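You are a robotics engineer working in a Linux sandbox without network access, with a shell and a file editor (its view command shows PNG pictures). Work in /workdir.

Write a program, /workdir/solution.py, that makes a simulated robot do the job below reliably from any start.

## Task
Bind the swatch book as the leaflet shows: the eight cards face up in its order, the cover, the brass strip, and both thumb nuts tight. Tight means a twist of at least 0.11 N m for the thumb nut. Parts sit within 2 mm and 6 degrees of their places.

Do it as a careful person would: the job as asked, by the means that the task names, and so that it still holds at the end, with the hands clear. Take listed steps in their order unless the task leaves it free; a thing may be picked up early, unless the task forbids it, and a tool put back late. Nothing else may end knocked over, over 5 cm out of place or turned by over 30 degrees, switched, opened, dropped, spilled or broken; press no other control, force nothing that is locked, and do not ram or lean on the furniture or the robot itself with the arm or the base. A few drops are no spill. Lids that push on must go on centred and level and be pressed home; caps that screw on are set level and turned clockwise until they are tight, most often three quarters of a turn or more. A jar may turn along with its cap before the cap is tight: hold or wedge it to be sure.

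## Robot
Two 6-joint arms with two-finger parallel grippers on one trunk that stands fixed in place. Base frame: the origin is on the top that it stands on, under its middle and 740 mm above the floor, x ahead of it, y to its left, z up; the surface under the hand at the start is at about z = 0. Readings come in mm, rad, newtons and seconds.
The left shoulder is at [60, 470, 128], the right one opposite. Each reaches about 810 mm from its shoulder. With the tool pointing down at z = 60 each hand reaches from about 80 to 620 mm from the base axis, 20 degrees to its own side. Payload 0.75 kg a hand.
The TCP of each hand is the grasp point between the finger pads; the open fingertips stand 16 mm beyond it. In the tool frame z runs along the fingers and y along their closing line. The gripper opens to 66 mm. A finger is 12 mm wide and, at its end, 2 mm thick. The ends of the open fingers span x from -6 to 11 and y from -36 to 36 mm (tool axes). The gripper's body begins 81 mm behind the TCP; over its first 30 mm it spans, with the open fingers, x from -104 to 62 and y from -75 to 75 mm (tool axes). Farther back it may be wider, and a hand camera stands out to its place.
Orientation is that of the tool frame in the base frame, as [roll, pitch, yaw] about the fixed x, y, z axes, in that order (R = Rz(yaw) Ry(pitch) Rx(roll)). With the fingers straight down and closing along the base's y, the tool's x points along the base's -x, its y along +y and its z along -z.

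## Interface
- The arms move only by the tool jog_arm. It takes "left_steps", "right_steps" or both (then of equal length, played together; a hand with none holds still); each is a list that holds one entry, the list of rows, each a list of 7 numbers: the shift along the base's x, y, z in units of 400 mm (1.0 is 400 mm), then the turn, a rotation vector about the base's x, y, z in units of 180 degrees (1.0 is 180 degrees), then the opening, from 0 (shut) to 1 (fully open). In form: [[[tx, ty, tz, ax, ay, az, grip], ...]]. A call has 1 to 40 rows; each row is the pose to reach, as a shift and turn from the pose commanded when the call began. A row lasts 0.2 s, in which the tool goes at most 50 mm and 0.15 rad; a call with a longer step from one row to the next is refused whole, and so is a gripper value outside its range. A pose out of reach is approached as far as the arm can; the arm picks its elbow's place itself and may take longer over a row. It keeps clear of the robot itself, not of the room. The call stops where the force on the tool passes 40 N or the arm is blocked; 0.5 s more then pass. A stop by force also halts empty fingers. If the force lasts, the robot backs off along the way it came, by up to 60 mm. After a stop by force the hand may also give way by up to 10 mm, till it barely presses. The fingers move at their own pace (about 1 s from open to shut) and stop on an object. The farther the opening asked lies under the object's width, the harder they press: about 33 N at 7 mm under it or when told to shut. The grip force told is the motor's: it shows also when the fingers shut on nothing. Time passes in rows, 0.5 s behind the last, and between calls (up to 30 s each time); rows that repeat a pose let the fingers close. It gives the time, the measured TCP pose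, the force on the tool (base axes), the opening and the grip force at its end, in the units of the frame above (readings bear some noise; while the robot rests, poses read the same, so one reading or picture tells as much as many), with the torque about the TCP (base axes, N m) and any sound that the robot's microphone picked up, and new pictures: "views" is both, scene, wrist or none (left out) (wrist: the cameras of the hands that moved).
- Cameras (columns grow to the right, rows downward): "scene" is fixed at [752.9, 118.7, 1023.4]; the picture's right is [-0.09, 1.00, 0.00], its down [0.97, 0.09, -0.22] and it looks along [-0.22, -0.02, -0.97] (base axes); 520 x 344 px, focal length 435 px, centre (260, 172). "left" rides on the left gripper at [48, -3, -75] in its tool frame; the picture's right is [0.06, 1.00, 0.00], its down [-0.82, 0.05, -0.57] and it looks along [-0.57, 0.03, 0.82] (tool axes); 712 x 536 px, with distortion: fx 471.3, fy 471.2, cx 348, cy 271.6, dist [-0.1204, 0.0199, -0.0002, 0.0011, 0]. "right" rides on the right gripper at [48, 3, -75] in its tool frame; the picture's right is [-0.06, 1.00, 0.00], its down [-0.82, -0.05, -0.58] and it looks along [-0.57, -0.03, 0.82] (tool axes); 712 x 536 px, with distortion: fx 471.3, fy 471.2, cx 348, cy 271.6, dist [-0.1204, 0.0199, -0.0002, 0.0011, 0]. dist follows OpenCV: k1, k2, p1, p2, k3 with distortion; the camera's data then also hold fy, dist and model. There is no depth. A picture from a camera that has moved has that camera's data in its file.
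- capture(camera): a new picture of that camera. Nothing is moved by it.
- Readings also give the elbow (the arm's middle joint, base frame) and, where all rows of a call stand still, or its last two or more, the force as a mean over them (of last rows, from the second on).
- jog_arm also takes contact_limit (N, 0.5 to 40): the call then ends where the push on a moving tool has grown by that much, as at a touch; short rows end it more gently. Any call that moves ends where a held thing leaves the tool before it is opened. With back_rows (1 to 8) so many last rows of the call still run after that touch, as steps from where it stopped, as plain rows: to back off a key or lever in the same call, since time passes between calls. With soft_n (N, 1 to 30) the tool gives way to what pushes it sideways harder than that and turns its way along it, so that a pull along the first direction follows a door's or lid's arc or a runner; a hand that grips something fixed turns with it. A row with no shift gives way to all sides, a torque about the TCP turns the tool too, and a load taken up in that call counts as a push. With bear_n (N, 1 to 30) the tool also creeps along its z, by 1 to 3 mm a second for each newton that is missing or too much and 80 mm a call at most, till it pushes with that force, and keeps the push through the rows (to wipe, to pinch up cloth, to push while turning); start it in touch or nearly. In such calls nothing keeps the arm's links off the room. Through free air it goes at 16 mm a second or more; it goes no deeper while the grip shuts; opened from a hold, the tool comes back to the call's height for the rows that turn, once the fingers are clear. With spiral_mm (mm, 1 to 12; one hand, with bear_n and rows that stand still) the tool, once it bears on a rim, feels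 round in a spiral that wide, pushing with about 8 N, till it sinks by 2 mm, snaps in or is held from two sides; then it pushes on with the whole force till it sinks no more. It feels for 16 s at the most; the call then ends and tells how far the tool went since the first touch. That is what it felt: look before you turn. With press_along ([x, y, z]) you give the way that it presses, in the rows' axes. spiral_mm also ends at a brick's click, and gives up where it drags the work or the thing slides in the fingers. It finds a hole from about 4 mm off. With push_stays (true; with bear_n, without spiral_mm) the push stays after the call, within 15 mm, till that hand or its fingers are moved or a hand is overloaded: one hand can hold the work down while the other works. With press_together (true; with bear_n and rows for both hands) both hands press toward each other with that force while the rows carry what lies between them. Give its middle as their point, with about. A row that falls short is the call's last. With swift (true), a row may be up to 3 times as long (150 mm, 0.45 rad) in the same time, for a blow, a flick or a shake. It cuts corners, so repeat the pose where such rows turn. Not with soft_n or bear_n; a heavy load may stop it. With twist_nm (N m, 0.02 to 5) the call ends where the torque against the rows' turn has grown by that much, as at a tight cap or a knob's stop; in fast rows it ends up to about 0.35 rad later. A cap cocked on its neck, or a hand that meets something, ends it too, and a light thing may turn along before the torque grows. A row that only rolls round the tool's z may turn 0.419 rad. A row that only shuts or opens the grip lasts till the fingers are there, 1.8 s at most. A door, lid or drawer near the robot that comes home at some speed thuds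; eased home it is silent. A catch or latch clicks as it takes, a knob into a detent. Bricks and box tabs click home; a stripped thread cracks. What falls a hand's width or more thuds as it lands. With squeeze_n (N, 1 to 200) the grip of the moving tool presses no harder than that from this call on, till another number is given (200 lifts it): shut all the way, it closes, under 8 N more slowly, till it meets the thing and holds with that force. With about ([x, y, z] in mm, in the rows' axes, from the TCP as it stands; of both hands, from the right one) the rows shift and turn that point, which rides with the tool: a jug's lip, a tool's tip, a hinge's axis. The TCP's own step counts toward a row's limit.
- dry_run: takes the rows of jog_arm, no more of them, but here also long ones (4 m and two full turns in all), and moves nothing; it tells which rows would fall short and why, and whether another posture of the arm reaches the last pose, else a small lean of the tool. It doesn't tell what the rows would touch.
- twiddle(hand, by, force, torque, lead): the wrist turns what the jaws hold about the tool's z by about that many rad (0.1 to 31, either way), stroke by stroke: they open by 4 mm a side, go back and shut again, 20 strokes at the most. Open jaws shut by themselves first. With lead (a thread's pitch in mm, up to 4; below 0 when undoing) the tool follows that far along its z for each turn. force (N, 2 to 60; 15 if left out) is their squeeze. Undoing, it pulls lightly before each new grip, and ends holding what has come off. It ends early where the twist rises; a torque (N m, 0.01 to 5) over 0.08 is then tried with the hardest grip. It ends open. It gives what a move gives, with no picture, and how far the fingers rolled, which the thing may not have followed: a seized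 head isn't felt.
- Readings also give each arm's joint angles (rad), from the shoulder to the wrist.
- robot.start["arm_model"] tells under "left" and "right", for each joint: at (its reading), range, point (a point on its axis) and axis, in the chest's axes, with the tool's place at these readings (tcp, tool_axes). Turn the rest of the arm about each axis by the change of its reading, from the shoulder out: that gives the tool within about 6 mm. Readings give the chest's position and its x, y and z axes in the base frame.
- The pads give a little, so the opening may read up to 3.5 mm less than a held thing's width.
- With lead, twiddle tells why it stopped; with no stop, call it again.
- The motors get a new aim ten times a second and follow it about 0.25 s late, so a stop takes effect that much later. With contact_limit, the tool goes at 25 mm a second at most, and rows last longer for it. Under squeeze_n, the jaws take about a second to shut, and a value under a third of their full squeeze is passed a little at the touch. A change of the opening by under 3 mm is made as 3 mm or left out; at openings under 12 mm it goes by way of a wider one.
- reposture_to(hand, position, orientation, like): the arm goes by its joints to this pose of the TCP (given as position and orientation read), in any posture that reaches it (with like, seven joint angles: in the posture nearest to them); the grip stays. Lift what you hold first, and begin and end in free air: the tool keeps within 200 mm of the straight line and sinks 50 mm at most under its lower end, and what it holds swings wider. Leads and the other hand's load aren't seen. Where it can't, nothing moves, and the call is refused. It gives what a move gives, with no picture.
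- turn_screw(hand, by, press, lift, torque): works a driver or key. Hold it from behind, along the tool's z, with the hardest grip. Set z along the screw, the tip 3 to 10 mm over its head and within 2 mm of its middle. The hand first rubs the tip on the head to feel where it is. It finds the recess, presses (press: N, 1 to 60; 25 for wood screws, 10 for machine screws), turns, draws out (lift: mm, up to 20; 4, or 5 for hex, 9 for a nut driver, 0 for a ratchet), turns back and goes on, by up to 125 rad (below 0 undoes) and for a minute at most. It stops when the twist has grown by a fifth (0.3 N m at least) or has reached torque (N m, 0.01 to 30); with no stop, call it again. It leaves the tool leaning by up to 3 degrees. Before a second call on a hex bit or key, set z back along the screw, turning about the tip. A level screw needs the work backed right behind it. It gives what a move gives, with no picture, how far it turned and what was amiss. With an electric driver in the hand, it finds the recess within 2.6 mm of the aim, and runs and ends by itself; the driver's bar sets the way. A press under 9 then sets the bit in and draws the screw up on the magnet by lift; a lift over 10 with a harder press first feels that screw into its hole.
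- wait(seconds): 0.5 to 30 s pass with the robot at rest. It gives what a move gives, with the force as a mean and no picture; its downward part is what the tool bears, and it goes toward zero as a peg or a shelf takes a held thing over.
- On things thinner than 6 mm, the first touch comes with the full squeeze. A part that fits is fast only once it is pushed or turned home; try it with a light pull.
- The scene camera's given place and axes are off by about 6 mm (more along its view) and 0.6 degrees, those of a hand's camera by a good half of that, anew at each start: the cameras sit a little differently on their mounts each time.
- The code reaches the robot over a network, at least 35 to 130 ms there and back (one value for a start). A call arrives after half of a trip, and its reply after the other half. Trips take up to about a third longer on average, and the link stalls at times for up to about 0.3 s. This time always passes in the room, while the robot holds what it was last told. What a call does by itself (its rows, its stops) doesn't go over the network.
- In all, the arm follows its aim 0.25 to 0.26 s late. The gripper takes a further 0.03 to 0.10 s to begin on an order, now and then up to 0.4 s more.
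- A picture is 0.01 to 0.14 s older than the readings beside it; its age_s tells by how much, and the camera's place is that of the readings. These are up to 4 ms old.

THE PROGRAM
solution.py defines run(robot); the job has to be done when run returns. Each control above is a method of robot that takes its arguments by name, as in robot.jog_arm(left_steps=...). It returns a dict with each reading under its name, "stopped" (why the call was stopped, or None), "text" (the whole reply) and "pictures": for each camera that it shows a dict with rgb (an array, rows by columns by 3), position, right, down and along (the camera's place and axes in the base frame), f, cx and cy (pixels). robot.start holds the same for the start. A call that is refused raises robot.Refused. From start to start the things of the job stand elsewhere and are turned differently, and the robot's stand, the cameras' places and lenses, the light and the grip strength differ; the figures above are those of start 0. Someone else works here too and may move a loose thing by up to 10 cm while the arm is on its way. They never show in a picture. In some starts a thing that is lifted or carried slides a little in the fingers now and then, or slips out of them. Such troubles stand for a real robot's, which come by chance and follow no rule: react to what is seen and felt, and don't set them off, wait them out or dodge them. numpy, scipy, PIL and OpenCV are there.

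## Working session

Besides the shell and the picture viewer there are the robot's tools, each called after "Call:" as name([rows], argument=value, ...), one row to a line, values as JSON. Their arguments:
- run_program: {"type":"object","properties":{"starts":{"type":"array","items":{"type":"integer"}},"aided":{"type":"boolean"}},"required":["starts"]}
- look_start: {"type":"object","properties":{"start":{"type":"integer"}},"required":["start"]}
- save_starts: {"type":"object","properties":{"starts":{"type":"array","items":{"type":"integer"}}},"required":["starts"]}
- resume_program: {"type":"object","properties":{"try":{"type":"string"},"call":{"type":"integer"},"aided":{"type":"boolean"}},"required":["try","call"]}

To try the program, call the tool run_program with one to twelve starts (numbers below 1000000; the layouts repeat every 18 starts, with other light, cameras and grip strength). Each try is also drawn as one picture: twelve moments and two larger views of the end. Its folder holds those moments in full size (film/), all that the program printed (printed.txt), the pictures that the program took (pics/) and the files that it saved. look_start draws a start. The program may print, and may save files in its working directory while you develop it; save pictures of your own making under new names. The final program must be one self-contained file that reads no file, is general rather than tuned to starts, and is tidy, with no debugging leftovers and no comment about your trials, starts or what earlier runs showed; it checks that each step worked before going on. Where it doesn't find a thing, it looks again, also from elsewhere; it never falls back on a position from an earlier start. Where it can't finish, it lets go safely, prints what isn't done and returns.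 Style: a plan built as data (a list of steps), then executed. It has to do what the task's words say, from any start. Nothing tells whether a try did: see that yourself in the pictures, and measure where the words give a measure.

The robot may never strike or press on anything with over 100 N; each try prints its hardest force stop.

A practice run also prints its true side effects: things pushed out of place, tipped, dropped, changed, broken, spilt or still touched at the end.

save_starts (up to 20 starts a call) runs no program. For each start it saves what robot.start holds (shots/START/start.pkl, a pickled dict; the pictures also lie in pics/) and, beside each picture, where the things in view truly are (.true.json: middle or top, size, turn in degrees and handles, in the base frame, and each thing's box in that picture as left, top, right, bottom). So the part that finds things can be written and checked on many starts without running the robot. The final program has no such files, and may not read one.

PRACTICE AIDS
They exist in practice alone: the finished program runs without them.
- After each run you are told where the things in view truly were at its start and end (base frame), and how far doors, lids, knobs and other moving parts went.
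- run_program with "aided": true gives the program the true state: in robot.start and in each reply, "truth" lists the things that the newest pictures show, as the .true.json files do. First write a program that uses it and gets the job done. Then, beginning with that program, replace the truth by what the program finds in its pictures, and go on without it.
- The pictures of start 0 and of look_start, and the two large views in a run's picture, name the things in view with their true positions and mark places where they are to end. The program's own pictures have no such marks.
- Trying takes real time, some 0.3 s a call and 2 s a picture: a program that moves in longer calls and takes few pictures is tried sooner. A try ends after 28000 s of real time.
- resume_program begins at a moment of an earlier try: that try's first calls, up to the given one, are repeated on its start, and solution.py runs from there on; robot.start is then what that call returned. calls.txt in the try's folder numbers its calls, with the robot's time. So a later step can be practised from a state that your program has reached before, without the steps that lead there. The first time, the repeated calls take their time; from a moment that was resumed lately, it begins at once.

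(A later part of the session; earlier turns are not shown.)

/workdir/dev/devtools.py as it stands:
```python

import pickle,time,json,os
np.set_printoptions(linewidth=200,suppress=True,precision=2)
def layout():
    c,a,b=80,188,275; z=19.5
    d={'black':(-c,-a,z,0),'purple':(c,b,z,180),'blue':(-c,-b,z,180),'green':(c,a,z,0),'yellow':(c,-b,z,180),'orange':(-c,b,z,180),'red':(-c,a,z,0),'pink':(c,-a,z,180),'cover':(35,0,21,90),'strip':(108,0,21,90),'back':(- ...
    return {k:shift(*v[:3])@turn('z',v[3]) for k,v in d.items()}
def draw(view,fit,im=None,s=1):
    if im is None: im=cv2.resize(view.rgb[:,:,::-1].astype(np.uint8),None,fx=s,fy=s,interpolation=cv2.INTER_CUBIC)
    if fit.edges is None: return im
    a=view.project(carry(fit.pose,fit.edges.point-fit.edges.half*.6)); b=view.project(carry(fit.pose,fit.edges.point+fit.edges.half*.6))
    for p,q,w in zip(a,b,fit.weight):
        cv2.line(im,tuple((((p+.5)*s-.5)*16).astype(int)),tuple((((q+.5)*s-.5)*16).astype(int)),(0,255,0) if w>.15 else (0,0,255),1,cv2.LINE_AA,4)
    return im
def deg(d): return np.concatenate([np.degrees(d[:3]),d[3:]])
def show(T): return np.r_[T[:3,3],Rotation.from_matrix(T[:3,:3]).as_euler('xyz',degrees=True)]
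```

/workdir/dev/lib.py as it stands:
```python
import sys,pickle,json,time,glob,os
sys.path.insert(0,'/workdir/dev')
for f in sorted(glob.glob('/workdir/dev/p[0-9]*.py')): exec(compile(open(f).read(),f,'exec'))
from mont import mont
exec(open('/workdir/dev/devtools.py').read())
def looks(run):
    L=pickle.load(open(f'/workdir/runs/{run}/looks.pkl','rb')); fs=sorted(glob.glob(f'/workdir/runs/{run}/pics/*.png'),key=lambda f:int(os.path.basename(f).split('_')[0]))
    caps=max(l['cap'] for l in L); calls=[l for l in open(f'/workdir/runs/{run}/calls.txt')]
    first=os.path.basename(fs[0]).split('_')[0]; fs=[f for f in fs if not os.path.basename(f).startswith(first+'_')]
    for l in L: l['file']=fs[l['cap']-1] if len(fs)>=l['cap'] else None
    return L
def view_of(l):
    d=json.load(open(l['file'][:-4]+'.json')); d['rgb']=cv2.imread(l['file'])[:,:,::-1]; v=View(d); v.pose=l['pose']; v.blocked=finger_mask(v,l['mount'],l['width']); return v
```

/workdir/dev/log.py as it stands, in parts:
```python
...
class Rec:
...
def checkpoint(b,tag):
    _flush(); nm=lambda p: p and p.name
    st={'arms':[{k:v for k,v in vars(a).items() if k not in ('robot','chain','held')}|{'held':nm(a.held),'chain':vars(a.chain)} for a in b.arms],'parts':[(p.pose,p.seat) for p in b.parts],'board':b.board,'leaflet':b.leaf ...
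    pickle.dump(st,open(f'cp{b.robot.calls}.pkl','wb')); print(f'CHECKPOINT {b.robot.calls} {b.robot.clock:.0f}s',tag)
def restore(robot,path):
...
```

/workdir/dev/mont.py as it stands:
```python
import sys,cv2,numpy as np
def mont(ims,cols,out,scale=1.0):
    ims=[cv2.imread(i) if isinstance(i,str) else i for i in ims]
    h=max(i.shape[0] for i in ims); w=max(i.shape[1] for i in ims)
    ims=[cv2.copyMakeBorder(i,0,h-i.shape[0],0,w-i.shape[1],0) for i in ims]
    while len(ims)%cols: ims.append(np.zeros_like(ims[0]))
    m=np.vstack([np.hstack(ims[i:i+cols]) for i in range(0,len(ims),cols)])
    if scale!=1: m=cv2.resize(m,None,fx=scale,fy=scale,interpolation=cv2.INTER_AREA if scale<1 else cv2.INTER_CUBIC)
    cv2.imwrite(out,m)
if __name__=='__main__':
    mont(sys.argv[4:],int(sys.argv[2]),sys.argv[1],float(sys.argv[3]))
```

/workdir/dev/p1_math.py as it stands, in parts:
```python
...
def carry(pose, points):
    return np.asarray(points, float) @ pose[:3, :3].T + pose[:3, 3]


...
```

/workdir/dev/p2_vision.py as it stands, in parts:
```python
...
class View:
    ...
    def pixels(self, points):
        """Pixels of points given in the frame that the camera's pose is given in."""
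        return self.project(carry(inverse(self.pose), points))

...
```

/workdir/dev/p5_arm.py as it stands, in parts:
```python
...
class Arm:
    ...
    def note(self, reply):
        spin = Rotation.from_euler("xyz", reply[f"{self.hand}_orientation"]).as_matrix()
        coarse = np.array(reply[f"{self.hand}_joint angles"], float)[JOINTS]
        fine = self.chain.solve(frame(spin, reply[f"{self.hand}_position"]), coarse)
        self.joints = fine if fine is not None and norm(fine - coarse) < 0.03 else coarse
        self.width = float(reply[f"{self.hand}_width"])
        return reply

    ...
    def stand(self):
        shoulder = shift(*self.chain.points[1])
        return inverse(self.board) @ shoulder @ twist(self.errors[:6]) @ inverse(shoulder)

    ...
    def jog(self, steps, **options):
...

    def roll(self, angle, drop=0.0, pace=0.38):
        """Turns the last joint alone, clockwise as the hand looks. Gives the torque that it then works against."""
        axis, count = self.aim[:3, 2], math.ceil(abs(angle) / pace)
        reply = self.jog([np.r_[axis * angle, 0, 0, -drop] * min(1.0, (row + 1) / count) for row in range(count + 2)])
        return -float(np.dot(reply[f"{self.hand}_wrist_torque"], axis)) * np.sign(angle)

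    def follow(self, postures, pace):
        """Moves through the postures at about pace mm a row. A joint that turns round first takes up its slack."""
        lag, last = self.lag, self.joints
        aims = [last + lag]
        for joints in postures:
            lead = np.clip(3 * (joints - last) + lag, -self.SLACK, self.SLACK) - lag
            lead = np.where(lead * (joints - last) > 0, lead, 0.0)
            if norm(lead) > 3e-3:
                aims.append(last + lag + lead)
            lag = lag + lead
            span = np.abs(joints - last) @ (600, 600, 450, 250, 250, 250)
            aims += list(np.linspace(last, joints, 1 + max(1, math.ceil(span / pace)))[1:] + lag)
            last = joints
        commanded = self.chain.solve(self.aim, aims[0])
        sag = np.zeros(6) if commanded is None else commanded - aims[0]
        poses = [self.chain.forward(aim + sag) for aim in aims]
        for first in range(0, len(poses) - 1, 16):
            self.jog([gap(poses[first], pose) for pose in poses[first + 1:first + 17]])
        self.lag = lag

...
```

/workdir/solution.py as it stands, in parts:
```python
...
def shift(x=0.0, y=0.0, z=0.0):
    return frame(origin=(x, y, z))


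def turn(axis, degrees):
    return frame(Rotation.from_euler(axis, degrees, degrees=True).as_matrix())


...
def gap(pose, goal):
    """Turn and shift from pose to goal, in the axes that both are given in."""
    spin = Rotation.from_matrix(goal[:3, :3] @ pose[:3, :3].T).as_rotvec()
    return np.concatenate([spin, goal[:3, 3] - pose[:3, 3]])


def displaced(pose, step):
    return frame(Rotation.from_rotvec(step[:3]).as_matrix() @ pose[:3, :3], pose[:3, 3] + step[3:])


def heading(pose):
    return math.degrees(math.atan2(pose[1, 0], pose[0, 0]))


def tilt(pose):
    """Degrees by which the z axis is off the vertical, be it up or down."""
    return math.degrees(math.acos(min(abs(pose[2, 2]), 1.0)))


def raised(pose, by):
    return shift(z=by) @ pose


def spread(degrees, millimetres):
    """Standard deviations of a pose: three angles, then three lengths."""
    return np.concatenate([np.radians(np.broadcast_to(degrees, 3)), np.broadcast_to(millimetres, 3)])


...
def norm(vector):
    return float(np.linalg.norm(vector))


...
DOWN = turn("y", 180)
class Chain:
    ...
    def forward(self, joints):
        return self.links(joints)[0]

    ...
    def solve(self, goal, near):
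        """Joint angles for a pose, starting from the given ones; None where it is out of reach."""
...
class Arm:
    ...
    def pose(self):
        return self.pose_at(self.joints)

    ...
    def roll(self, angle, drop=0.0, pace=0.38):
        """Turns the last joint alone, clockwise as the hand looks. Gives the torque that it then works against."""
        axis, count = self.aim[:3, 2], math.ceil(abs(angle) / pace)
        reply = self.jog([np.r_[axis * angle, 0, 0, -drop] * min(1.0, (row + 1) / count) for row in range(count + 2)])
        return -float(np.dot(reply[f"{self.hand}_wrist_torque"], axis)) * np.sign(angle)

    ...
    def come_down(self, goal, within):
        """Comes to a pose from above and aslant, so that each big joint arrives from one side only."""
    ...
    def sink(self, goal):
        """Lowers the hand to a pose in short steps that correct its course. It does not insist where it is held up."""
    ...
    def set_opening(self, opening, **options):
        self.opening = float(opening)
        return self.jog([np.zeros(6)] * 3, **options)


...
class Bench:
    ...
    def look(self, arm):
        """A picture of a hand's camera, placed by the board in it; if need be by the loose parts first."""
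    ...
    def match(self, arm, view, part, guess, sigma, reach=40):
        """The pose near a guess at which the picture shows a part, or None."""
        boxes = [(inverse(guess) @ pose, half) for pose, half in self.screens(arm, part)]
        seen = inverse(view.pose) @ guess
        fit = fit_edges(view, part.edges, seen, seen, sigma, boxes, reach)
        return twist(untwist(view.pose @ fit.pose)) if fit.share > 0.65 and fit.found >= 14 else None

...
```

Call:
resume_program(try="016_start0", call=646, aided=true)

```text
start 0: the program ran to its end; ended at 1227 s after 65 calls; force stops 0; side effects: swatch strip is still touched; swatch nut is still touched; picture: runs/023_start0/film.png
truly, at the start (base frame, mm): black swatch card middle [380.0, -88.0, 18.0], turned 0.0 degrees; purple swatch card middle [540.0, 375.0, 18.0], turned 180.0 degrees; blue swatch card middle [380.0, -175.0, 18.0], turned 180.0 degrees; green swatch card middle [540.0, 288.0, 18.0], turned 0.0 degrees; yellow swatch card middle [540.0, -175.0, 18.0], turned 180.0 degrees; orange swatch card middle [380.0, 375.0, 18.0], turned 180.0 degrees; red swatch card middle [380.0, 288.0, 18.0], turned 0.0 degrees; pink swatch card middle [540.0, -88.0, 18.0], turned 180.0 degrees; swatch book cover middle [495.0, 100.0, 19.0], turned 90.0 degrees; brass strip middle [568.0, 100.0, 19.0], turned 90.0 degrees; thumb nut middle [315.0, -23.0, 16.0], turned -88.0 degrees; thumb nut middle [356.0, 217.0, 16.0], turned 23.0 degrees; swatch book leaflet middle [178.0, 74.0, 133.0], turned 93.0 degrees; swatch book back middle [385.0, 100.0, 32.0], turned 90.0 degrees; swatch work board middle [460.0, 100.0, 9.0], turned 90.0 degrees
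truly, at the end (base frame, mm): black swatch card middle [385.0, 100.0, 18.0], turned 89.0 degrees; purple swatch card middle [384.0, 101.0, 21.0], turned 89.0 degrees; green swatch card middle [384.0, 101.0, 26.0], turned 89.0 degrees; yellow swatch card middle [384.0, 100.0, 28.0], turned 89.0 degrees; orange swatch card middle [384.0, 101.0, 31.0], turned 89.0 degrees; pink swatch card middle [385.0, 100.0, 36.0], turned 90.0 degrees; swatch book cover middle [386.0, 101.0, 39.0], turned 89.0 degrees; brass strip middle [367.0, 100.0, 43.0], turned 89.0 degrees; thumb nut middle [315.0, -23.0, 16.0], turned -88.0 degrees; thumb nut middle [366.0, 61.0, 53.0], turned 110.0 degrees; swatch book back middle [385.0, 101.0, 32.0], turned 89.0 degrees; swatch work board middle [460.0, 100.0, 9.0], turned 90.0 degrees; swatch book leaflet middle [178.0, 74.0, 133.0], turned 93.0 degrees
   0.02  0.03 -0.  ]
     off_posts 1.09 h 35.0 [-40.77  17.33  48.01  -0.23  -0.2  -89.9 ]
CHECKPOINT 690 1176s threaded
   T 0.00 18.8 [ 928.  620. 1185.  -36. 1375.  116.] [-6. -8.  1. -1. -2. -6.] [-94.45 -39.72  70.35] 1.4
   T 0.05 18.8 [  927.   624.  1185.   -35.  1371. -2702.] [ -4. -13.   3.  -2.  -1.  -3.] [-93.31 -40.07  67.95] 1.1
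   T 0.11 31.6 [ 926.  626. 1193.  -37. 1372. 2691.] [ -4. -15.  -5.  -0.  -2.   5.] [-94.57 -37.77  64.61] 0.8
  o8 register r24 116 0.79 d [-0.08 -0.02  0.01 -0.09 -0.06 -0.06]
  o8 match first  r30 46 0.96 d [-0.47 -0.12 -0.   -0.42  1.73 -2.79]
nut [-93.74 -39.25  62.21  -0.7   -0.32  -0.19] [([366.0, 61.0, 56.0], -134.0, 0), ([384.0, 101.0, 32.0], 90.0, 0)]
CHECKPOINT 694 1184s s
[695 1187s] grip 19.3 9.8
   T 0.16 19.0 [  927.   626.  1196.   -34.  1363. -2695.] [ -4. -15.  -6.  -4.   5.  -8.] [-94.49 -39.06  63.81] 0.8
   T 0.11 31.9 [ 926.  628. 1196.  -38. 1373. 2682.] [ -3. -17.  -7.   1.  -5.   9.] [-94.91 -36.63  62.75] 0.8
  o9 register r24 110 0.78 d [-0.09 -0.05 -0.    0.03 -0.1  -0.04]
  o9 match first  r30 44 0.92 d [-0.22 -0.05 -0.    0.06  0.09 -0.68]
nut [-93.68 -39.17  61.53  -0.92  -0.37  -0.19] [([366.0, 61.0, 55.0], -71.0, 0), ([384.0, 101.0, 32.0], 90.0, 0)]
CHECKPOINT 699 1196s s
[700 1198s] grip 19.3 9.3
   T 0.07 19.0 [  928.   627.  1197.   -38.  1370. -2705.] [ -6. -15.  -6.   0.  -4.  -3.] [-95.57 -37.68  62.78] 0.6
   T 0.11 31.9 [ 927.  628. 1198.  -37. 1362. 2692.] [ -4. -16.  -8.  -0.   4.   6.] [-94.51 -38.13  62.04] 0.9
  o10 register r24 112 0.79 d [-0.09  0.04  0.01 -0.61  0.09  0.11]
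  o10 match first  r30 44 0.92 d [-0.08  0.19 -0.    0.25  0.32 -0.8 ]
nut [-93.43 -38.87  60.72  -1.    -0.18  -0.19] [([367.0, 61.0, 54.0], -10.0, 0), ([385.0, 101.0, 32.0], 90.0, 0)]
CHECKPOINT 704 1208s s
[705 1211s] grip 19.3 9.8
   T 0.12 19.0 [  929.   629.  1198.   -38.  1364. -2695.] [ -6. -17.  -6.   0.   0.  -7.] [-95.13 -38.51  61.55] 0.7
   T 0.07 31.9 [ 927.  630. 1199.  -38. 1362. 2689.] [ -4. -17.  -7.   1.   2.   6.] [-94.34 -38.07  61.05] 0.9
  o11 register r24 111 0.80 d [-0.07  0.03 -0.01 -0.16  0.08  0.08]
  o11 match first  r30 46 0.96 d [ 0.24  0.03 -0.    0.43 -0.7  -0.75]
nut [-93.   -39.58  59.98  -0.77  -0.16  -0.19] [([367.0, 61.0, 54.0], 50.0, 0), ([385.0, 101.0, 32.0], 90.0, 0)]
CHECKPOINT 709 1220s s
[710 1223s] grip 19.3 10.1
   T 0.14 19.0 [  927.   630.  1197.   -36.  1364. -2704.] [ -4. -17.  -4.  -2.  -2.  -1.] [-94.66 -38.33  61.18] 0.6
CHECKPOINT 711 1226s end
```

```bash
cd /workdir/dev; cat > x9.py <<'E'

def run(robot):
    robot=Rec(robot); b=restore(robot,'/workdir/runs/023_start0/cp709.pkl'); arm,R=b.arms
    def tr(): return [(t['centre'],t['yaw'],t['tilt']) for t in robot.truth if 'nut' in t['name'] and t['centre'][2]>30 or 'back' in t['name']]
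    def pr(t): print('   T %.2f'%t,arm.width,((arm.chain.solve(arm.aim,arm.joints)-arm.joints)*1000).round(),show(arm.pose)[:3],'%.1f'%tilt(arm.pose))
    try:
        nut=b.nuts[0]
        for sq in (12,12,12,12,12,20,33):
            goal=shift(*nut.pose[:3,3]+(0,0,6.5))@turn('z',heading(arm.pose@DOWN))@DOWN
            miss=gap(arm.pose,goal)
            if norm(miss[3:])>1.6:
                arm.set_opening(40); arm.come_down(raised(goal,4),0.5); arm.sink(goal); miss=gap(arm.pose,goal)
            arm.set_opening(0,squeeze_n=sq)
            for k in range(3): pr(arm.roll(1.8,np.clip(0.8-miss[5],0,1.6)/3))
            print(tr())
            arm.set_opening(32)
            pr(arm.roll(arm.joints[5]-2.7))
            v=b.look(arm); p=b.match(arm,v,nut,nut.pose,spread(1,(2,2,2)),30); print('nut',p is not None and show(p))
            if p is None or tilt(arm.pose)>2.5: break
            nut.pose=p; checkpoint(b,'s')
    finally: checkpoint(b,'end')
E
cat p[1-9]*.py devtools.py log.py x9.py > ../solution.py
```

```text
(no output)
```

Call:
resume_program(try="023_start0", call=709, aided=true)

```text
start 0: the program ran to its end; ended at 1333 s after 63 calls; force stops 0; side effects: swatch nut is still touched; swatch leaflet is still touched; picture: runs/024_start0/film.png
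truly, at the start (base frame, mm): black swatch card middle [380.0, -88.0, 18.0], turned 0.0 degrees; purple swatch card middle [540.0, 375.0, 18.0], turned 180.0 degrees; blue swatch card middle [380.0, -175.0, 18.0], turned 180.0 degrees; green swatch card middle [540.0, 288.0, 18.0], turned 0.0 degrees; yellow swatch card middle [540.0, -175.0, 18.0], turned 180.0 degrees; orange swatch card middle [380.0, 375.0, 18.0], turned 180.0 degrees; red swatch card middle [380.0, 288.0, 18.0], turned 0.0 degrees; pink swatch card middle [540.0, -88.0, 18.0], turned 180.0 degrees; swatch book cover middle [495.0, 100.0, 19.0], turned 90.0 degrees; brass strip middle [568.0, 100.0, 19.0], turned 90.0 degrees; thumb nut middle [315.0, -23.0, 16.0], turned -88.0 degrees; thumb nut middle [356.0, 217.0, 16.0], turned 23.0 degrees; swatch book leaflet middle [178.0, 74.0, 133.0], turned 93.0 degrees; swatch book back middle [385.0, 100.0, 32.0], turned 90.0 degrees; swatch work board middle [460.0, 100.0, 9.0], turned 90.0 degrees
truly, at the end (base frame, mm): black swatch card middle [350.0, 93.0, 20.0], turned 126.0 degrees; yellow swatch card middle [349.0, 92.0, 30.0], turned 127.0 degrees; orange swatch card middle [349.0, 92.0, 32.0], turned 127.0 degrees; pink swatch card middle [349.0, 92.0, 37.0], turned 127.0 degrees; swatch book cover middle [348.0, 94.0, 41.0], turned 127.0 degrees; brass strip middle [334.0, 82.0, 44.0], turned 127.0 degrees; thumb nut middle [372.0, -47.0, 16.0], turned -49.0 degrees; thumb nut middle [358.0, 49.0, 52.0], turned 31.0 degrees; swatch book back middle [349.0, 93.0, 34.0], turned 127.0 degrees; swatch work board middle [410.0, 139.0, 9.0], turned 127.0 degrees; swatch book leaflet middle [139.0, 45.0, 133.0], turned 120.0 degrees
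2.0], 90.0, 0)]
   T 0.12 31.9 [ -4. -15.  -4.   0.  -4.   2.] [-93.25 -37.08  62.16] 0.5
  o1 register r24 114 0.78 d [-0.06  0.02  0.03 -0.46  0.15 -0.03]
  o1 match first  r30 45 0.94 d [-0.02  0.08 -0.    0.49  0.42 -0.6 ]
nut [-92.51 -39.17  59.38  -0.79  -0.07  -0.19]
CHECKPOINT 725 1248s s
[731 1260s] come_down left [ 0.8   0.32 -0.3   0.08 -0.18 -0.23]
[732 1261s] sink left [ 0.54  0.15 -0.31  0.29 -0.15  0.23]
[733 1263s] grip 19.3 10.3
   T 0.14 19.3 [ -3. -14.  -3.  -2.   3.  -3.] [-92.37 -38.58  63.35] 0.9
   T 0.16 19.0 [ -5. -15.  -1.  -5.  -1.  -3.] [-93.19 -39.01  63.23] 0.9
   T 0.10 19.0 [ -5. -15.  -1.  -4.  -2.  -1.] [-93.13 -39.04  62.91] 0.5
[([367.0, 61.0, 52.0], 169.0, 0), ([385.0, 101.0, 32.0], 90.0, 0)]
   T 0.13 31.9 [ -2. -17.  -3.   0.  -2.   8.] [-92.1  -37.53  61.65] 0.2
  o2 register r24 111 0.80 d [-0.11 -0.05 -0.01 -0.25 -0.22 -0.2 ]
  o2 match first  r30 46 0.96 d [-0.11  0.03 -0.   -0.52  0.1  -0.46]
nut [-93.03 -39.07  58.92  -0.9   -0.04  -0.19]
CHECKPOINT 739 1276s s
[746 1288s] come_down left [ 0.34  0.04 -0.27 -0.61 -0.41  1.76]
[749 1290s] sink left [ 0.55  0.14 -0.28  0.1   0.71 -0.1 ]
[750 1293s] grip 19.3 10.2
   T 0.13 19.3 [  4. -14.  -5.   4.   5.  -3.] [-94.24 -38.52  61.2 ] 0.9
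   T 0.11 18.8 [  5. -13.  -7.   4.   4. -10.] [-93.82 -37.74  61.08] 0.7
   T 0.17 18.8 [  5. -13.  -6.   3.   6.  -6.] [-93.55 -38.9   61.13] 0.5
[([366.0, 61.0, 52.0], -130.0, 1), ([384.0, 101.0, 32.0], 89.0, 1)]
   T 0.14 31.9 [  4. -15.  -3.   0.  -2.   1.] [-95.25 -38.92  60.87] 0.4
  o3 register r24 108 0.80 d [-0.06 -0.01  0.06 -0.44 -0.21 -0.12]
  o3 match first  r30 46 0.96 d [-0.    0.   -0.   -0.76  0.32 -0.71]
nut [-93.79 -38.76  58.21  -0.9   -0.04  -0.19]
CHECKPOINT 756 1304s s
[763 1316s] come_down left [ 0.25  0.72 -0.1  -0.16  0.37  0.13]
[765 1318s] sink left [ 0.25  0.73 -0.12 -0.77 -0.72  0.44]
[766 1321s] grip 19.0 9.9
   T 0.17 19.0 [ -4. -13.  -4.  -2.  10.  -8.] [-92.44 -38.41  61.13] 1.1
   T 0.17 18.8 [ -8. -13.  -3.  -5.   4.  -5.] [-94.61 -39.1   61.09] 0.6
   T 0.12 18.2 [ -6. -14.   1.  -2.  10.  -7.] [-91.75 -40.45  62.1 ] 0.9
[([363.0, 62.0, 52.0], -10.0, 5), ([383.0, 102.0, 34.0], 89.0, 5)]
   T 0.37 32.5 [ 20. -14.  -7.  10. -18.  14.] [-84.9  -24.91  59.23] 1.2
  o4 register r24 6 0.04 d [-0.13  0.12 -0.71 -0.18  0.92  0.63]
  o4 register r80 32 0.09 d [  1.36  -0.51  -0.63 -11.23   0.21   1.58]
  o4 match first  r30 7 0.25 d [ 0.05 -0.01 -0.   -0.63  1.25  1.61]
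nut False
CHECKPOINT 772 1333s end
```

```bash
cd /workdir; grep -v "register\|match" runs/024_start0/printed.txt | head -40
```

```text
[717 1233s] come_down left [ 0.05  0.6  -0.03 -0.26  0.37  0.2 ]
[718 1234s] sink left [ 0.04  0.66 -0.05 -0.16 -0.31  0.41]
[719 1237s] grip 19.3 9.4
   T 0.17 19.0 [ -4. -12.  -5.  -4.   7.  -7.] [-92.45 -38.67  63.62] 0.8
   T 0.11 19.0 [-10. -14.  -1.  -4.   2.  -6.] [-94.87 -40.57  63.6 ] 0.3
   T 0.15 19.0 [ -8. -15.  -2.   0.  -4.  -8.] [-94.14 -38.42  62.58] 0.5
[([368.0, 61.0, 53.0], 109.0, 0), ([386.0, 101.0, 32.0], 90.0, 0)]
   T 0.12 31.9 [ -4. -15.  -4.   0.  -4.   2.] [-93.25 -37.08  62.16] 0.5
nut [-92.51 -39.17  59.38  -0.79  -0.07  -0.19]
CHECKPOINT 725 1248s s
[731 1260s] come_down left [ 0.8   0.32 -0.3   0.08 -0.18 -0.23]
[732 1261s] sink left [ 0.54  0.15 -0.31  0.29 -0.15  0.23]
[733 1263s] grip 19.3 10.3
   T 0.14 19.3 [ -3. -14.  -3.  -2.   3.  -3.] [-92.37 -38.58  63.35] 0.9
   T 0.16 19.0 [ -5. -15.  -1.  -5.  -1.  -3.] [-93.19 -39.01  63.23] 0.9
   T 0.10 19.0 [ -5. -15.  -1.  -4.  -2.  -1.] [-93.13 -39.04  62.91] 0.5
[([367.0, 61.0, 52.0], 169.0, 0), ([385.0, 101.0, 32.0], 90.0, 0)]
   T 0.13 31.9 [ -2. -17.  -3.   0.  -2.   8.] [-92.1  -37.53  61.65] 0.2
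nut [-93.03 -39.07  58.92  -0.9   -0.04  -0.19]
CHECKPOINT 739 1276s s
[746 1288s] come_down left [ 0.34  0.04 -0.27 -0.61 -0.41  1.76]
[749 1290s] sink left [ 0.55  0.14 -0.28  0.1   0.71 -0.1 ]
[750 1293s] grip 19.3 10.2
   T 0.13 19.3 [  4. -14.  -5.   4.   5.  -3.] [-94.24 -38.52  61.2 ] 0.9
   T 0.11 18.8 [  5. -13.  -7.   4.   4. -10.] [-93.82 -37.74  61.08] 0.7
   T 0.17 18.8 [  5. -13.  -6.   3.   6.  -6.] [-93.55 -38.9   61.13] 0.5
[([366.0, 61.0, 52.0], -130.0, 1), ([384.0, 101.0, 32.0], 89.0, 1)]
   T 0.14 31.9 [  4. -15.  -3.   0.  -2.   1.] [-95.25 -38.92  60.87] 0.4
nut [-93.79 -38.76  58.21  -0.9   -0.04  -0.19]
CHECKPOINT 756 1304s s
[763 1316s] come_down left [ 0.25  0.72 -0.1  -0.16  0.37  0.13]
[765 1318s] sink left [ 0.25  0.73 -0.12 -0.77 -0.72  0.44]
[766 1321s] grip 19.0 9.9
   T 0.17 19.0 [ -4. -13.  -4.  -2.  10.  -8.] [-92.44 -38.41  61.13] 1.1
   T 0.17 18.8 [ -8. -13.  -3.  -5.   4.  -5.] [-94.61 -39.1   61.09] 0.6
   T 0.12 18.2 [ -6. -14.   1.  -2.  10.  -7.] [-91.75 -40.45  62.1 ] 0.9
[([363.0, 62.0, 52.0], -10.0, 5), ([383.0, 102.0, 34.0], 89.0, 5)]
   T 0.37 32.5 [ 20. -14.  -7.  10. -18.  14.] [-84.9  -24.91  59.23] 1.2
nut False
CHECKPOINT 772 1333s end
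```

```bash
cd /workdir/dev; python3 - <<'E'
s=open('p5_arm.py').read()
a=s.index("    def roll("); e=s.index("    def follow(")
s=s[:a]+'''    def roll(self, angle, correction=np.zeros(6), pace=0.38, **options):
        """Turns the last joint, clockwise as the hand looks. The shaking frees the others, so they follow a correction well."""
        axis, count = self.aim[:3, 2], math.ceil(abs(angle) / pace)
        correction = np.kron(np.eye(2), self.stand[:3, :3].T) @ correction
        if correction.any():
            self.jog([correction * (row + 1) / 3 for row in range(3)])
            axis = self.aim[:3, 2]
        self.jog([np.r_[axis * angle * (row + 1) / count, 0, 0, 0] for row in range(count)], **options)
        self.lag = np.zeros(6)

'''+s[e:]
open('p5_arm.py','w').write(s)
E
cat > x9.py <<'E'

def run(robot):
    robot=Rec(robot); b=restore(robot,'/workdir/runs/024_start0/cp756.pkl'); arm,R=b.arms
    def tr(): return [(t['centre'],t['yaw'],t['tilt']) for t in robot.truth if 'nut' in t['name'] and t['centre'][2]>30 or 'back' in t['name']]
    def pr(t): print('  ',t,arm.width,(arm.joints[5]*1000).round(),((arm.chain.solve(arm.aim,arm.joints)-arm.joints)*1000).round(),show(arm.pose)[:3],'%.1f'%tilt(arm.pose))
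    def missing(): return gap(arm.pose,shift(*nut.pose[:3,3]+(0,0,8))@turn('z',heading(arm.pose@DOWN))@DOWN)
    try:
        nut=b.nuts[0]; arm.set_opening(36)
        for k in range(6):
            for _ in range(4):
                miss=missing(); print('miss',deg(miss))
                if norm(miss[3:])<1.2 and norm(miss[:3])<.015: break
                arm.roll(1.5,miss); arm.roll(arm.joints[5]-2.7)
            arm.set_opening(0,squeeze_n=200); pr('grip')
            axis=arm.aim[:3,2]; n=32
            r=arm.note(robot.jog_arm(left_steps=[[[0,0,-.45*(i+1)/n/400,*map(float,axis*(i+1)/n),0] for i in range(n)]],twist_nm=.15))
            print(r['left_wrist_torque'],r['left_grip_force'],r['clock'])
            if r['stopped']:
                print(r['text'][-400:]); pr('stop'); b.look(arm); print(tr()); checkpoint(b,'stop'); break
            arm.aim=displaced(arm.aim,np.r_[axis*math.pi,0,0,-.45]); pr('end')
            arm.set_opening(36); arm.roll(arm.joints[5]-2.7)
            v=b.look(arm); p=b.match(arm,v,nut,nut.pose,spread(1,(2,2,2)),30); print('nut',p is not None and show(p),tr())
            if p is None or tilt(arm.pose)>2.5: break
            nut.pose=p; checkpoint(b,'s')
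    finally: checkpoint(b,'end')
E
cat p[1-9]*.py devtools.py log.py x9.py > ../solution.py
```

```text
(no output)
```

Call:
resume_program(try="024_start0", call=756, aided=true)

```text
start 0: the program ran to its end; ended at 1343 s after 18 calls; force stops 0; side effects: swatch nut is still touched; picture: runs/025_start0/film.png
truly, at the start (base frame, mm): black swatch card middle [380.0, -88.0, 18.0], turned 0.0 degrees; purple swatch card middle [540.0, 375.0, 18.0], turned 180.0 degrees; blue swatch card middle [380.0, -175.0, 18.0], turned 180.0 degrees; green swatch card middle [540.0, 288.0, 18.0], turned 0.0 degrees; yellow swatch card middle [540.0, -175.0, 18.0], turned 180.0 degrees; orange swatch card middle [380.0, 375.0, 18.0], turned 180.0 degrees; red swatch card middle [380.0, 288.0, 18.0], turned 0.0 degrees; pink swatch card middle [540.0, -88.0, 18.0], turned 180.0 degrees; swatch book cover middle [495.0, 100.0, 19.0], turned 90.0 degrees; brass strip middle [568.0, 100.0, 19.0], turned 90.0 degrees; thumb nut middle [315.0, -23.0, 16.0], turned -88.0 degrees; thumb nut middle [356.0, 217.0, 16.0], turned 23.0 degrees; swatch book leaflet middle [178.0, 74.0, 133.0], turned 93.0 degrees; swatch book back middle [385.0, 100.0, 32.0], turned 90.0 degrees; swatch work board middle [460.0, 100.0, 9.0], turned 90.0 degrees
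truly, at the end (base frame, mm): black swatch card middle [386.0, 99.0, 18.0], turned 90.0 degrees; purple swatch card middle [385.0, 101.0, 21.0], turned 90.0 degrees; blue swatch card middle [385.0, 100.0, 23.0], turned 90.0 degrees; green swatch card middle [385.0, 100.0, 26.0], turned 90.0 degrees; yellow swatch card middle [384.0, 100.0, 28.0], turned 90.0 degrees; orange swatch card middle [385.0, 100.0, 31.0], turned 90.0 degrees; red swatch card middle [384.0, 101.0, 33.0], turned 90.0 degrees; pink swatch card middle [385.0, 100.0, 36.0], turned 90.0 degrees; swatch book cover middle [386.0, 100.0, 39.0], turned 90.0 degrees; brass strip middle [367.0, 100.0, 43.0], turned 90.0 degrees; thumb nut middle [315.0, -22.0, 16.0], turned -88.0 degrees; thumb nut middle [367.0, 60.0, 51.0], turned -9.0 degrees; swatch book back middle [385.0, 100.0, 32.0], turned 90.0 degrees; swatch work board middle [460.0, 100.0, 9.0], turned 90.0 degrees; swatch book leaflet middle [178.0, 74.0, 133.0], turned 93.0 degrees
miss [ 0.38 -0.17  0.    2.09  0.12  5.55]
miss [-0.38 -0.16 -0.    1.04 -1.1   1.22]
miss [ 0.08 -0.15  0.    1.11  0.9   0.71]
miss [-0.02  0.1   0.   -0.08  0.29  0.42]
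[767 1319s] grip 18.2 32.8
   grip 18.2 2685.0 [ -1. -15. -11.  -0.   5.   2.] [-93.39 -39.95  65.65] 0.3
[0.22, 0.08, 0.16] 33.5 1329.8
   end 18.5 -441.0 [ -1. -17.  -9.   1.   0. -13.] [-93.36 -38.71  65.09] 0.4
  o1 register r24 122 0.79 d [-0.07 -0.01  0.11 -0.48  0.14  0.01]
  o1 match first  r30 44 0.92 d [ 0.14  0.03 -0.    0.44 -1.   -0.86]
nut [-93.35 -39.78  57.36  -0.77  -0.    -0.2 ] [([367.0, 60.0, 51.0], 55.0, 0), ([385.0, 100.0, 32.0], 90.0, 0)]
CHECKPOINT 771 1334s s
miss [ 0.04  0.09 -0.    0.29 -0.36  0.57]
[772 1336s] grip 18.5 33.0
   grip 18.5 2697.0 [ -1. -17. -10.   3.  -0.  -2.] [-93.26 -39.02  64.77] 0.2
  STOP jog_arm stopped in row 14 (left hand): the torque grew by the amount asked; the commanded pose is now the measured one
[0.17, 0.2, -0.18] 32.9 1342.8
ight_grip_force: 0.0
right_joint angles: [0.007, -0.063, 0.0, 1.749, -0.014, 1.513, -0.002]
right_elbow: [100.0, -470.1, 430.9]
left joints allow a turn about the tool's z of: [4.363, -1.571]
chest position: [0.1, 0.0, 127.9]
chest axes: [[1.0, 0.0, 0.0], [0.0, 1.0, 0.0], [0.0, 0.0, 1.0]]
stopped in row 14 (left hand): the torque grew by the amount asked; the commanded pose is now the measured one
   stop 18.5 1412.0 [   2.  -18.   -8.    1.    3. 1283.] [-92.26 -39.05  64.63] 0.5
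  o2 register r24 119 0.74 d [-0.   -0.04  0.1   0.1   0.65  0.31]
[([367.0, 60.0, 51.0], -9.0, 0), ([385.0, 100.0, 32.0], 90.0, 0)]
CHECKPOINT 774 1343s stop
CHECKPOINT 774 1343s end
```

```bash
cd /workdir; grep -v "register\|match" runs/025_start0/printed.txt | head -20
```

```text
miss [ 0.38 -0.17  0.    2.09  0.12  5.55]
miss [-0.38 -0.16 -0.    1.04 -1.1   1.22]
miss [ 0.08 -0.15  0.    1.11  0.9   0.71]
miss [-0.02  0.1   0.   -0.08  0.29  0.42]
[767 1319s] grip 18.2 32.8
   grip 18.2 2685.0 [ -1. -15. -11.  -0.   5.   2.] [-93.39 -39.95  65.65] 0.3
[0.22, 0.08, 0.16] 33.5 1329.8
   end 18.5 -441.0 [ -1. -17.  -9.   1.   0. -13.] [-93.36 -38.71  65.09] 0.4
nut [-93.35 -39.78  57.36  -0.77  -0.    -0.2 ] [([367.0, 60.0, 51.0], 55.0, 0), ([385.0, 100.0, 32.0], 90.0, 0)]
CHECKPOINT 771 1334s s
miss [ 0.04  0.09 -0.    0.29 -0.36  0.57]
[772 1336s] grip 18.5 33.0
   grip 18.5 2697.0 [ -1. -17. -10.   3.  -0.  -2.] [-93.26 -39.02  64.77] 0.2
  STOP jog_arm stopped in row 14 (left hand): the torque grew by the amount asked; the commanded pose is now the measured one
[0.17, 0.2, -0.18] 32.9 1342.8
ight_grip_force: 0.0
right_joint angles: [0.007, -0.063, 0.0, 1.749, -0.014, 1.513, -0.002]
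right_elbow: [100.0, -470.1, 430.9]
left joints allow a turn about the tool's z of: [4.363, -1.571]
chest position: [0.1, 0.0, 127.9]
```

```bash
cd /workdir/dev; cat > x9.py <<'E'

def run(robot):
    robot=Rec(robot); b=restore(robot,'/workdir/runs/025_start0/cp774.pkl'); arm,R=b.arms
    def tr(): return [(t['centre'],t['yaw'],t['tilt']) for t in robot.truth if 'nut' in t['name'] and t['centre'][2]>30 or 'back' in t['name']]
    def pr(t): print('  ',t,arm.width,(arm.joints[5]*1000).round(),((arm.chain.solve(arm.aim,arm.joints)-arm.joints)*1000).round(),show(arm.pose)[:3],'%.1f'%tilt(arm.pose))
    try:
        want=arm.aim@turn('z',math.degrees(2.697-arm.joints[5])); arm.aim=arm.chain.forward(arm.joints)
        arm.jog([gap(arm.aim,want)]*2); pr('restored')
        for k in range(14):
            axis=arm.aim[:3,2]; a=.03 if k<6 else .08
            r=arm.jog([np.r_[axis*a,0,0,0]]); pr(r['left_wrist_torque'])
            if k%2: b.look(arm); print(tr())
    finally: checkpoint(b,'end')
E
cat p[1-9]*.py devtools.py log.py x9.py > ../solution.py
```

```text
(no output)
```

Call:
resume_program(try="025_start0", call=774, aided=true)

```text
start 0: the program ran to its end; ended at 1358 s after 22 calls; force stops 0; side effects: swatch nut is still touched; picture: runs/026_start0/film.png
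truly, at the start (base frame, mm): black swatch card middle [380.0, -88.0, 18.0], turned 0.0 degrees; purple swatch card middle [540.0, 375.0, 18.0], turned 180.0 degrees; blue swatch card middle [380.0, -175.0, 18.0], turned 180.0 degrees; green swatch card middle [540.0, 288.0, 18.0], turned 0.0 degrees; yellow swatch card middle [540.0, -175.0, 18.0], turned 180.0 degrees; orange swatch card middle [380.0, 375.0, 18.0], turned 180.0 degrees; red swatch card middle [380.0, 288.0, 18.0], turned 0.0 degrees; pink swatch card middle [540.0, -88.0, 18.0], turned 180.0 degrees; swatch book cover middle [495.0, 100.0, 19.0], turned 90.0 degrees; brass strip middle [568.0, 100.0, 19.0], turned 90.0 degrees; thumb nut middle [315.0, -23.0, 16.0], turned -88.0 degrees; thumb nut middle [356.0, 217.0, 16.0], turned 23.0 degrees; swatch book leaflet middle [178.0, 74.0, 133.0], turned 93.0 degrees; swatch book back middle [385.0, 100.0, 32.0], turned 90.0 degrees; swatch work board middle [460.0, 100.0, 9.0], turned 90.0 degrees
truly, at the end (base frame, mm): black swatch card middle [386.0, 99.0, 23.0], turned 89.0 degrees; purple swatch card middle [385.0, 100.0, 25.0], turned 89.0 degrees; blue swatch card middle [385.0, 100.0, 28.0], turned 89.0 degrees; green swatch card middle [385.0, 100.0, 30.0], turned 89.0 degrees; yellow swatch card middle [385.0, 99.0, 33.0], turned 89.0 degrees; orange swatch card middle [386.0, 100.0, 35.0], turned 89.0 degrees; red swatch card middle [386.0, 101.0, 37.0], turned 89.0 degrees; pink swatch card middle [387.0, 99.0, 40.0], turned 90.0 degrees; swatch book cover middle [387.0, 100.0, 43.0], turned 89.0 degrees; brass strip middle [368.0, 100.0, 48.0], turned 89.0 degrees; thumb nut middle [315.0, -22.0, 16.0], turned -88.0 degrees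; thumb nut middle [369.0, 60.0, 57.0], turned -13.0 degrees; swatch book back middle [386.0, 100.0, 36.0], turned 89.0 degrees; swatch work board middle [460.0, 100.0, 9.0], turned 90.0 degrees; swatch book leaflet middle [178.0, 74.0, 133.0], turned 93.0 degrees
   restored 18.5 1414.0 [  2. -16.  -9.   1.  -2.  -4.] [-92.9  -38.36  65.37] 0.3
   [0.03, 0.03, 0.36] 18.5 1404.0 [  2. -17.  -7.   0.  -3. -24.] [-92.69 -38.45  65.57] 0.3
   [-0.06, -0.09, 0.34] 18.5 1370.0 [  3. -17.  -6.  -2.  -5. -20.] [-92.78 -38.44  65.78] 0.3
  o1 register r24 113 0.69 d [-0.04  0.   -0.05  0.17  0.46  0.03]
[([366.0, 61.0, 52.0], -10.0, 0), ([385.0, 101.0, 33.0], 89.0, 0)]
   [0.11, 0.01, 0.39] 18.8 1344.0 [  3. -16.  -7.  -2.  -4. -24.] [-92.54 -38.55  66.09] 0.4
   [-0.02, -0.02, 0.39] 18.8 1308.0 [  3. -15.  -9.  -2.  -1. -19.] [-92.55 -38.64  66.22] 0.5
  o2 register r24 126 0.73 d [ 0.08 -0.04  0.    0.13  0.17 -0.04]
[([366.0, 61.0, 52.0], -11.0, 0), ([385.0, 101.0, 33.0], 89.0, 0)]
   [0.19, 0.09, 0.33] 18.8 1280.0 [  3. -15.  -7.  -3.  -3. -20.] [-92.43 -38.62  66.39] 0.5
   [-0.04, -0.18, 0.29] 18.8 1243.0 [  5. -16.  -5.  -7.  -5. -13.] [-92.61 -38.71  66.49] 0.6
  o3 register r24 124 0.70 d [-0.06  0.05  0.06  0.1   0.25  0.03]
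[([366.0, 61.0, 53.0], -12.0, 1), ([385.0, 101.0, 33.0], 89.0, 1)]
   [-0.1, -0.19, 0.28] 18.8 1162.0 [  5. -16.  -6.  -9.  -4. -12.] [-92.78 -38.94  66.52] 0.8
   [0.15, 0.13, 0.23] 18.8 1083.0 [  5. -16.  -6. -11.  -4. -13.] [-92.69 -39.02  66.73] 0.9
  o4 register r24 127 0.72 d [ 0.06 -0.04 -0.09  0.09  0.13  0.28]
[([367.0, 61.0, 53.0], -12.0, 1), ([385.0, 101.0, 33.0], 89.0, 1)]
   [-0.01, -0.01, 0.21] 18.5 1001.0 [  6. -16.  -4. -12.  -7. -11.] [-92.92 -38.95  67.07] 1.0
   [-0.16, -0.13, 0.3] 18.2 925.0 [  6. -14.  -5. -16.  -7. -15.] [-93.52 -39.03  67.59] 1.2
  o5 register r24 120 0.74 d [ 0.18 -0.02  0.01  0.32  0.16  0.1 ]
[([367.0, 61.0, 53.0], -12.0, 1), ([385.0, 101.0, 33.0], 89.0, 1)]
   [-0.08, -0.19, 0.37] 18.5 847.0 [  7. -15.  -2. -18. -12. -17.] [-93.58 -38.75  68.26] 1.3
   [-0.23, 0.01, 0.37] 18.5 768.0 [  7. -15.  -1. -18. -13. -18.] [-93.59 -38.83  68.56] 1.3
  o6 register r24 108 0.72 d [ 0.05 -0.06 -0.08  0.17  0.2   0.58]
[([368.0, 61.0, 55.0], -13.0, 2), ([386.0, 101.0, 35.0], 89.0, 2)]
   [-0.14, 0.03, 0.34] 18.8 681.0 [  7. -15.   4. -20. -17. -11.] [-93.41 -39.39  70.15] 1.4
   [-0.08, -0.02, 0.19] 18.5 596.0 [  7. -15.   8. -20. -25.  -6.] [-93.83 -38.87  71.4 ] 1.4
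  o7 register r24 91 0.68 d [-0.01 -0.12 -0.03  0.26  0.14 -0.08]
[([369.0, 60.0, 57.0], -13.0, 3), ([386.0, 100.0, 36.0], 89.0, 3)]
CHECKPOINT 796 1357s end
```

```bash
cd /workdir; grep -v "register\|match" runs/026_start0/printed.txt | head -8
```

```text
   restored 18.5 1414.0 [  2. -16.  -9.   1.  -2.  -4.] [-92.9  -38.36  65.37] 0.3
   [0.03, 0.03, 0.36] 18.5 1404.0 [  2. -17.  -7.   0.  -3. -24.] [-92.69 -38.45  65.57] 0.3
   [-0.06, -0.09, 0.34] 18.5 1370.0 [  3. -17.  -6.  -2.  -5. -20.] [-92.78 -38.44  65.78] 0.3
[([366.0, 61.0, 52.0], -10.0, 0), ([385.0, 101.0, 33.0], 89.0, 0)]
   [0.11, 0.01, 0.39] 18.8 1344.0 [  3. -16.  -7.  -2.  -4. -24.] [-92.54 -38.55  66.09] 0.4
   [-0.02, -0.02, 0.39] 18.8 1308.0 [  3. -15.  -9.  -2.  -1. -19.] [-92.55 -38.64  66.22] 0.5
[([366.0, 61.0, 52.0], -11.0, 0), ([385.0, 101.0, 33.0], 89.0, 0)]
   [0.19, 0.09, 0.33] 18.8 1280.0 [  3. -15.  -7.  -3.  -3. -20.] [-92.43 -38.62  66.39] 0.5
```

```bash
cd /workdir/dev; cat > /tmp/a.py <<'E'
exec(open('/workdir/dev/lib.py').read())
L=looks('016_start0'); ims=[]
for l in [l for l in L if l['who'][0]=='stack'][-2:]:
    v=view_of(l); B=l['parts']['back'][0]; im=cv2.imread(l['file'])
    for x in (-40,40):
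        p=v.pixels(carry(B,[x,18,34])).astype(int); ims.append(cv2.resize(im[p[1]-40:p[1]+40,p[0]-40:p[0]+40],None,fx=5,fy=5,interpolation=cv2.INTER_CUBIC))
    ims.append(cv2.resize(im,(531,400)))
mont(ims,3,'/tmp/m.png')
E
python3 /tmp/a.py; ls -la --time-style=full-iso ../runs/016_start0/cp*.pkl | awk '{print $7,$9}' | sort
```

```text
03:12:01.735617016 ../runs/016_start0/cp22.pkl
03:14:00.046140453 ../runs/016_start0/cp99.pkl
03:14:57.279677167 ../runs/016_start0/cp140.pkl
03:16:22.288810150 ../runs/016_start0/cp195.pkl
03:17:49.999602769 ../runs/016_start0/cp252.pkl
03:20:24.750377926 ../runs/016_start0/cp340.pkl
03:21:36.840847609 ../runs/016_start0/cp387.pkl
03:22:44.566562658 ../runs/016_start0/cp428.pkl
03:25:39.589603582 ../runs/016_start0/cp537.pkl
03:26:47.257488815 ../runs/016_start0/cp587.pkl
03:28:46.421610823 ../runs/016_start0/cp646.pkl
03:30:12.589570853 ../runs/016_start0/cp684.pkl
Traceback (most recent call last):
  File "/tmp/a.py", line 2, in <module>
    L=looks('016_start0'); ims=[]
  File "<string>", line 7, in looks
FileNotFoundError: [Errno 2] No such file or directory: '/workdir/runs/016_start0/looks.pkl'
```

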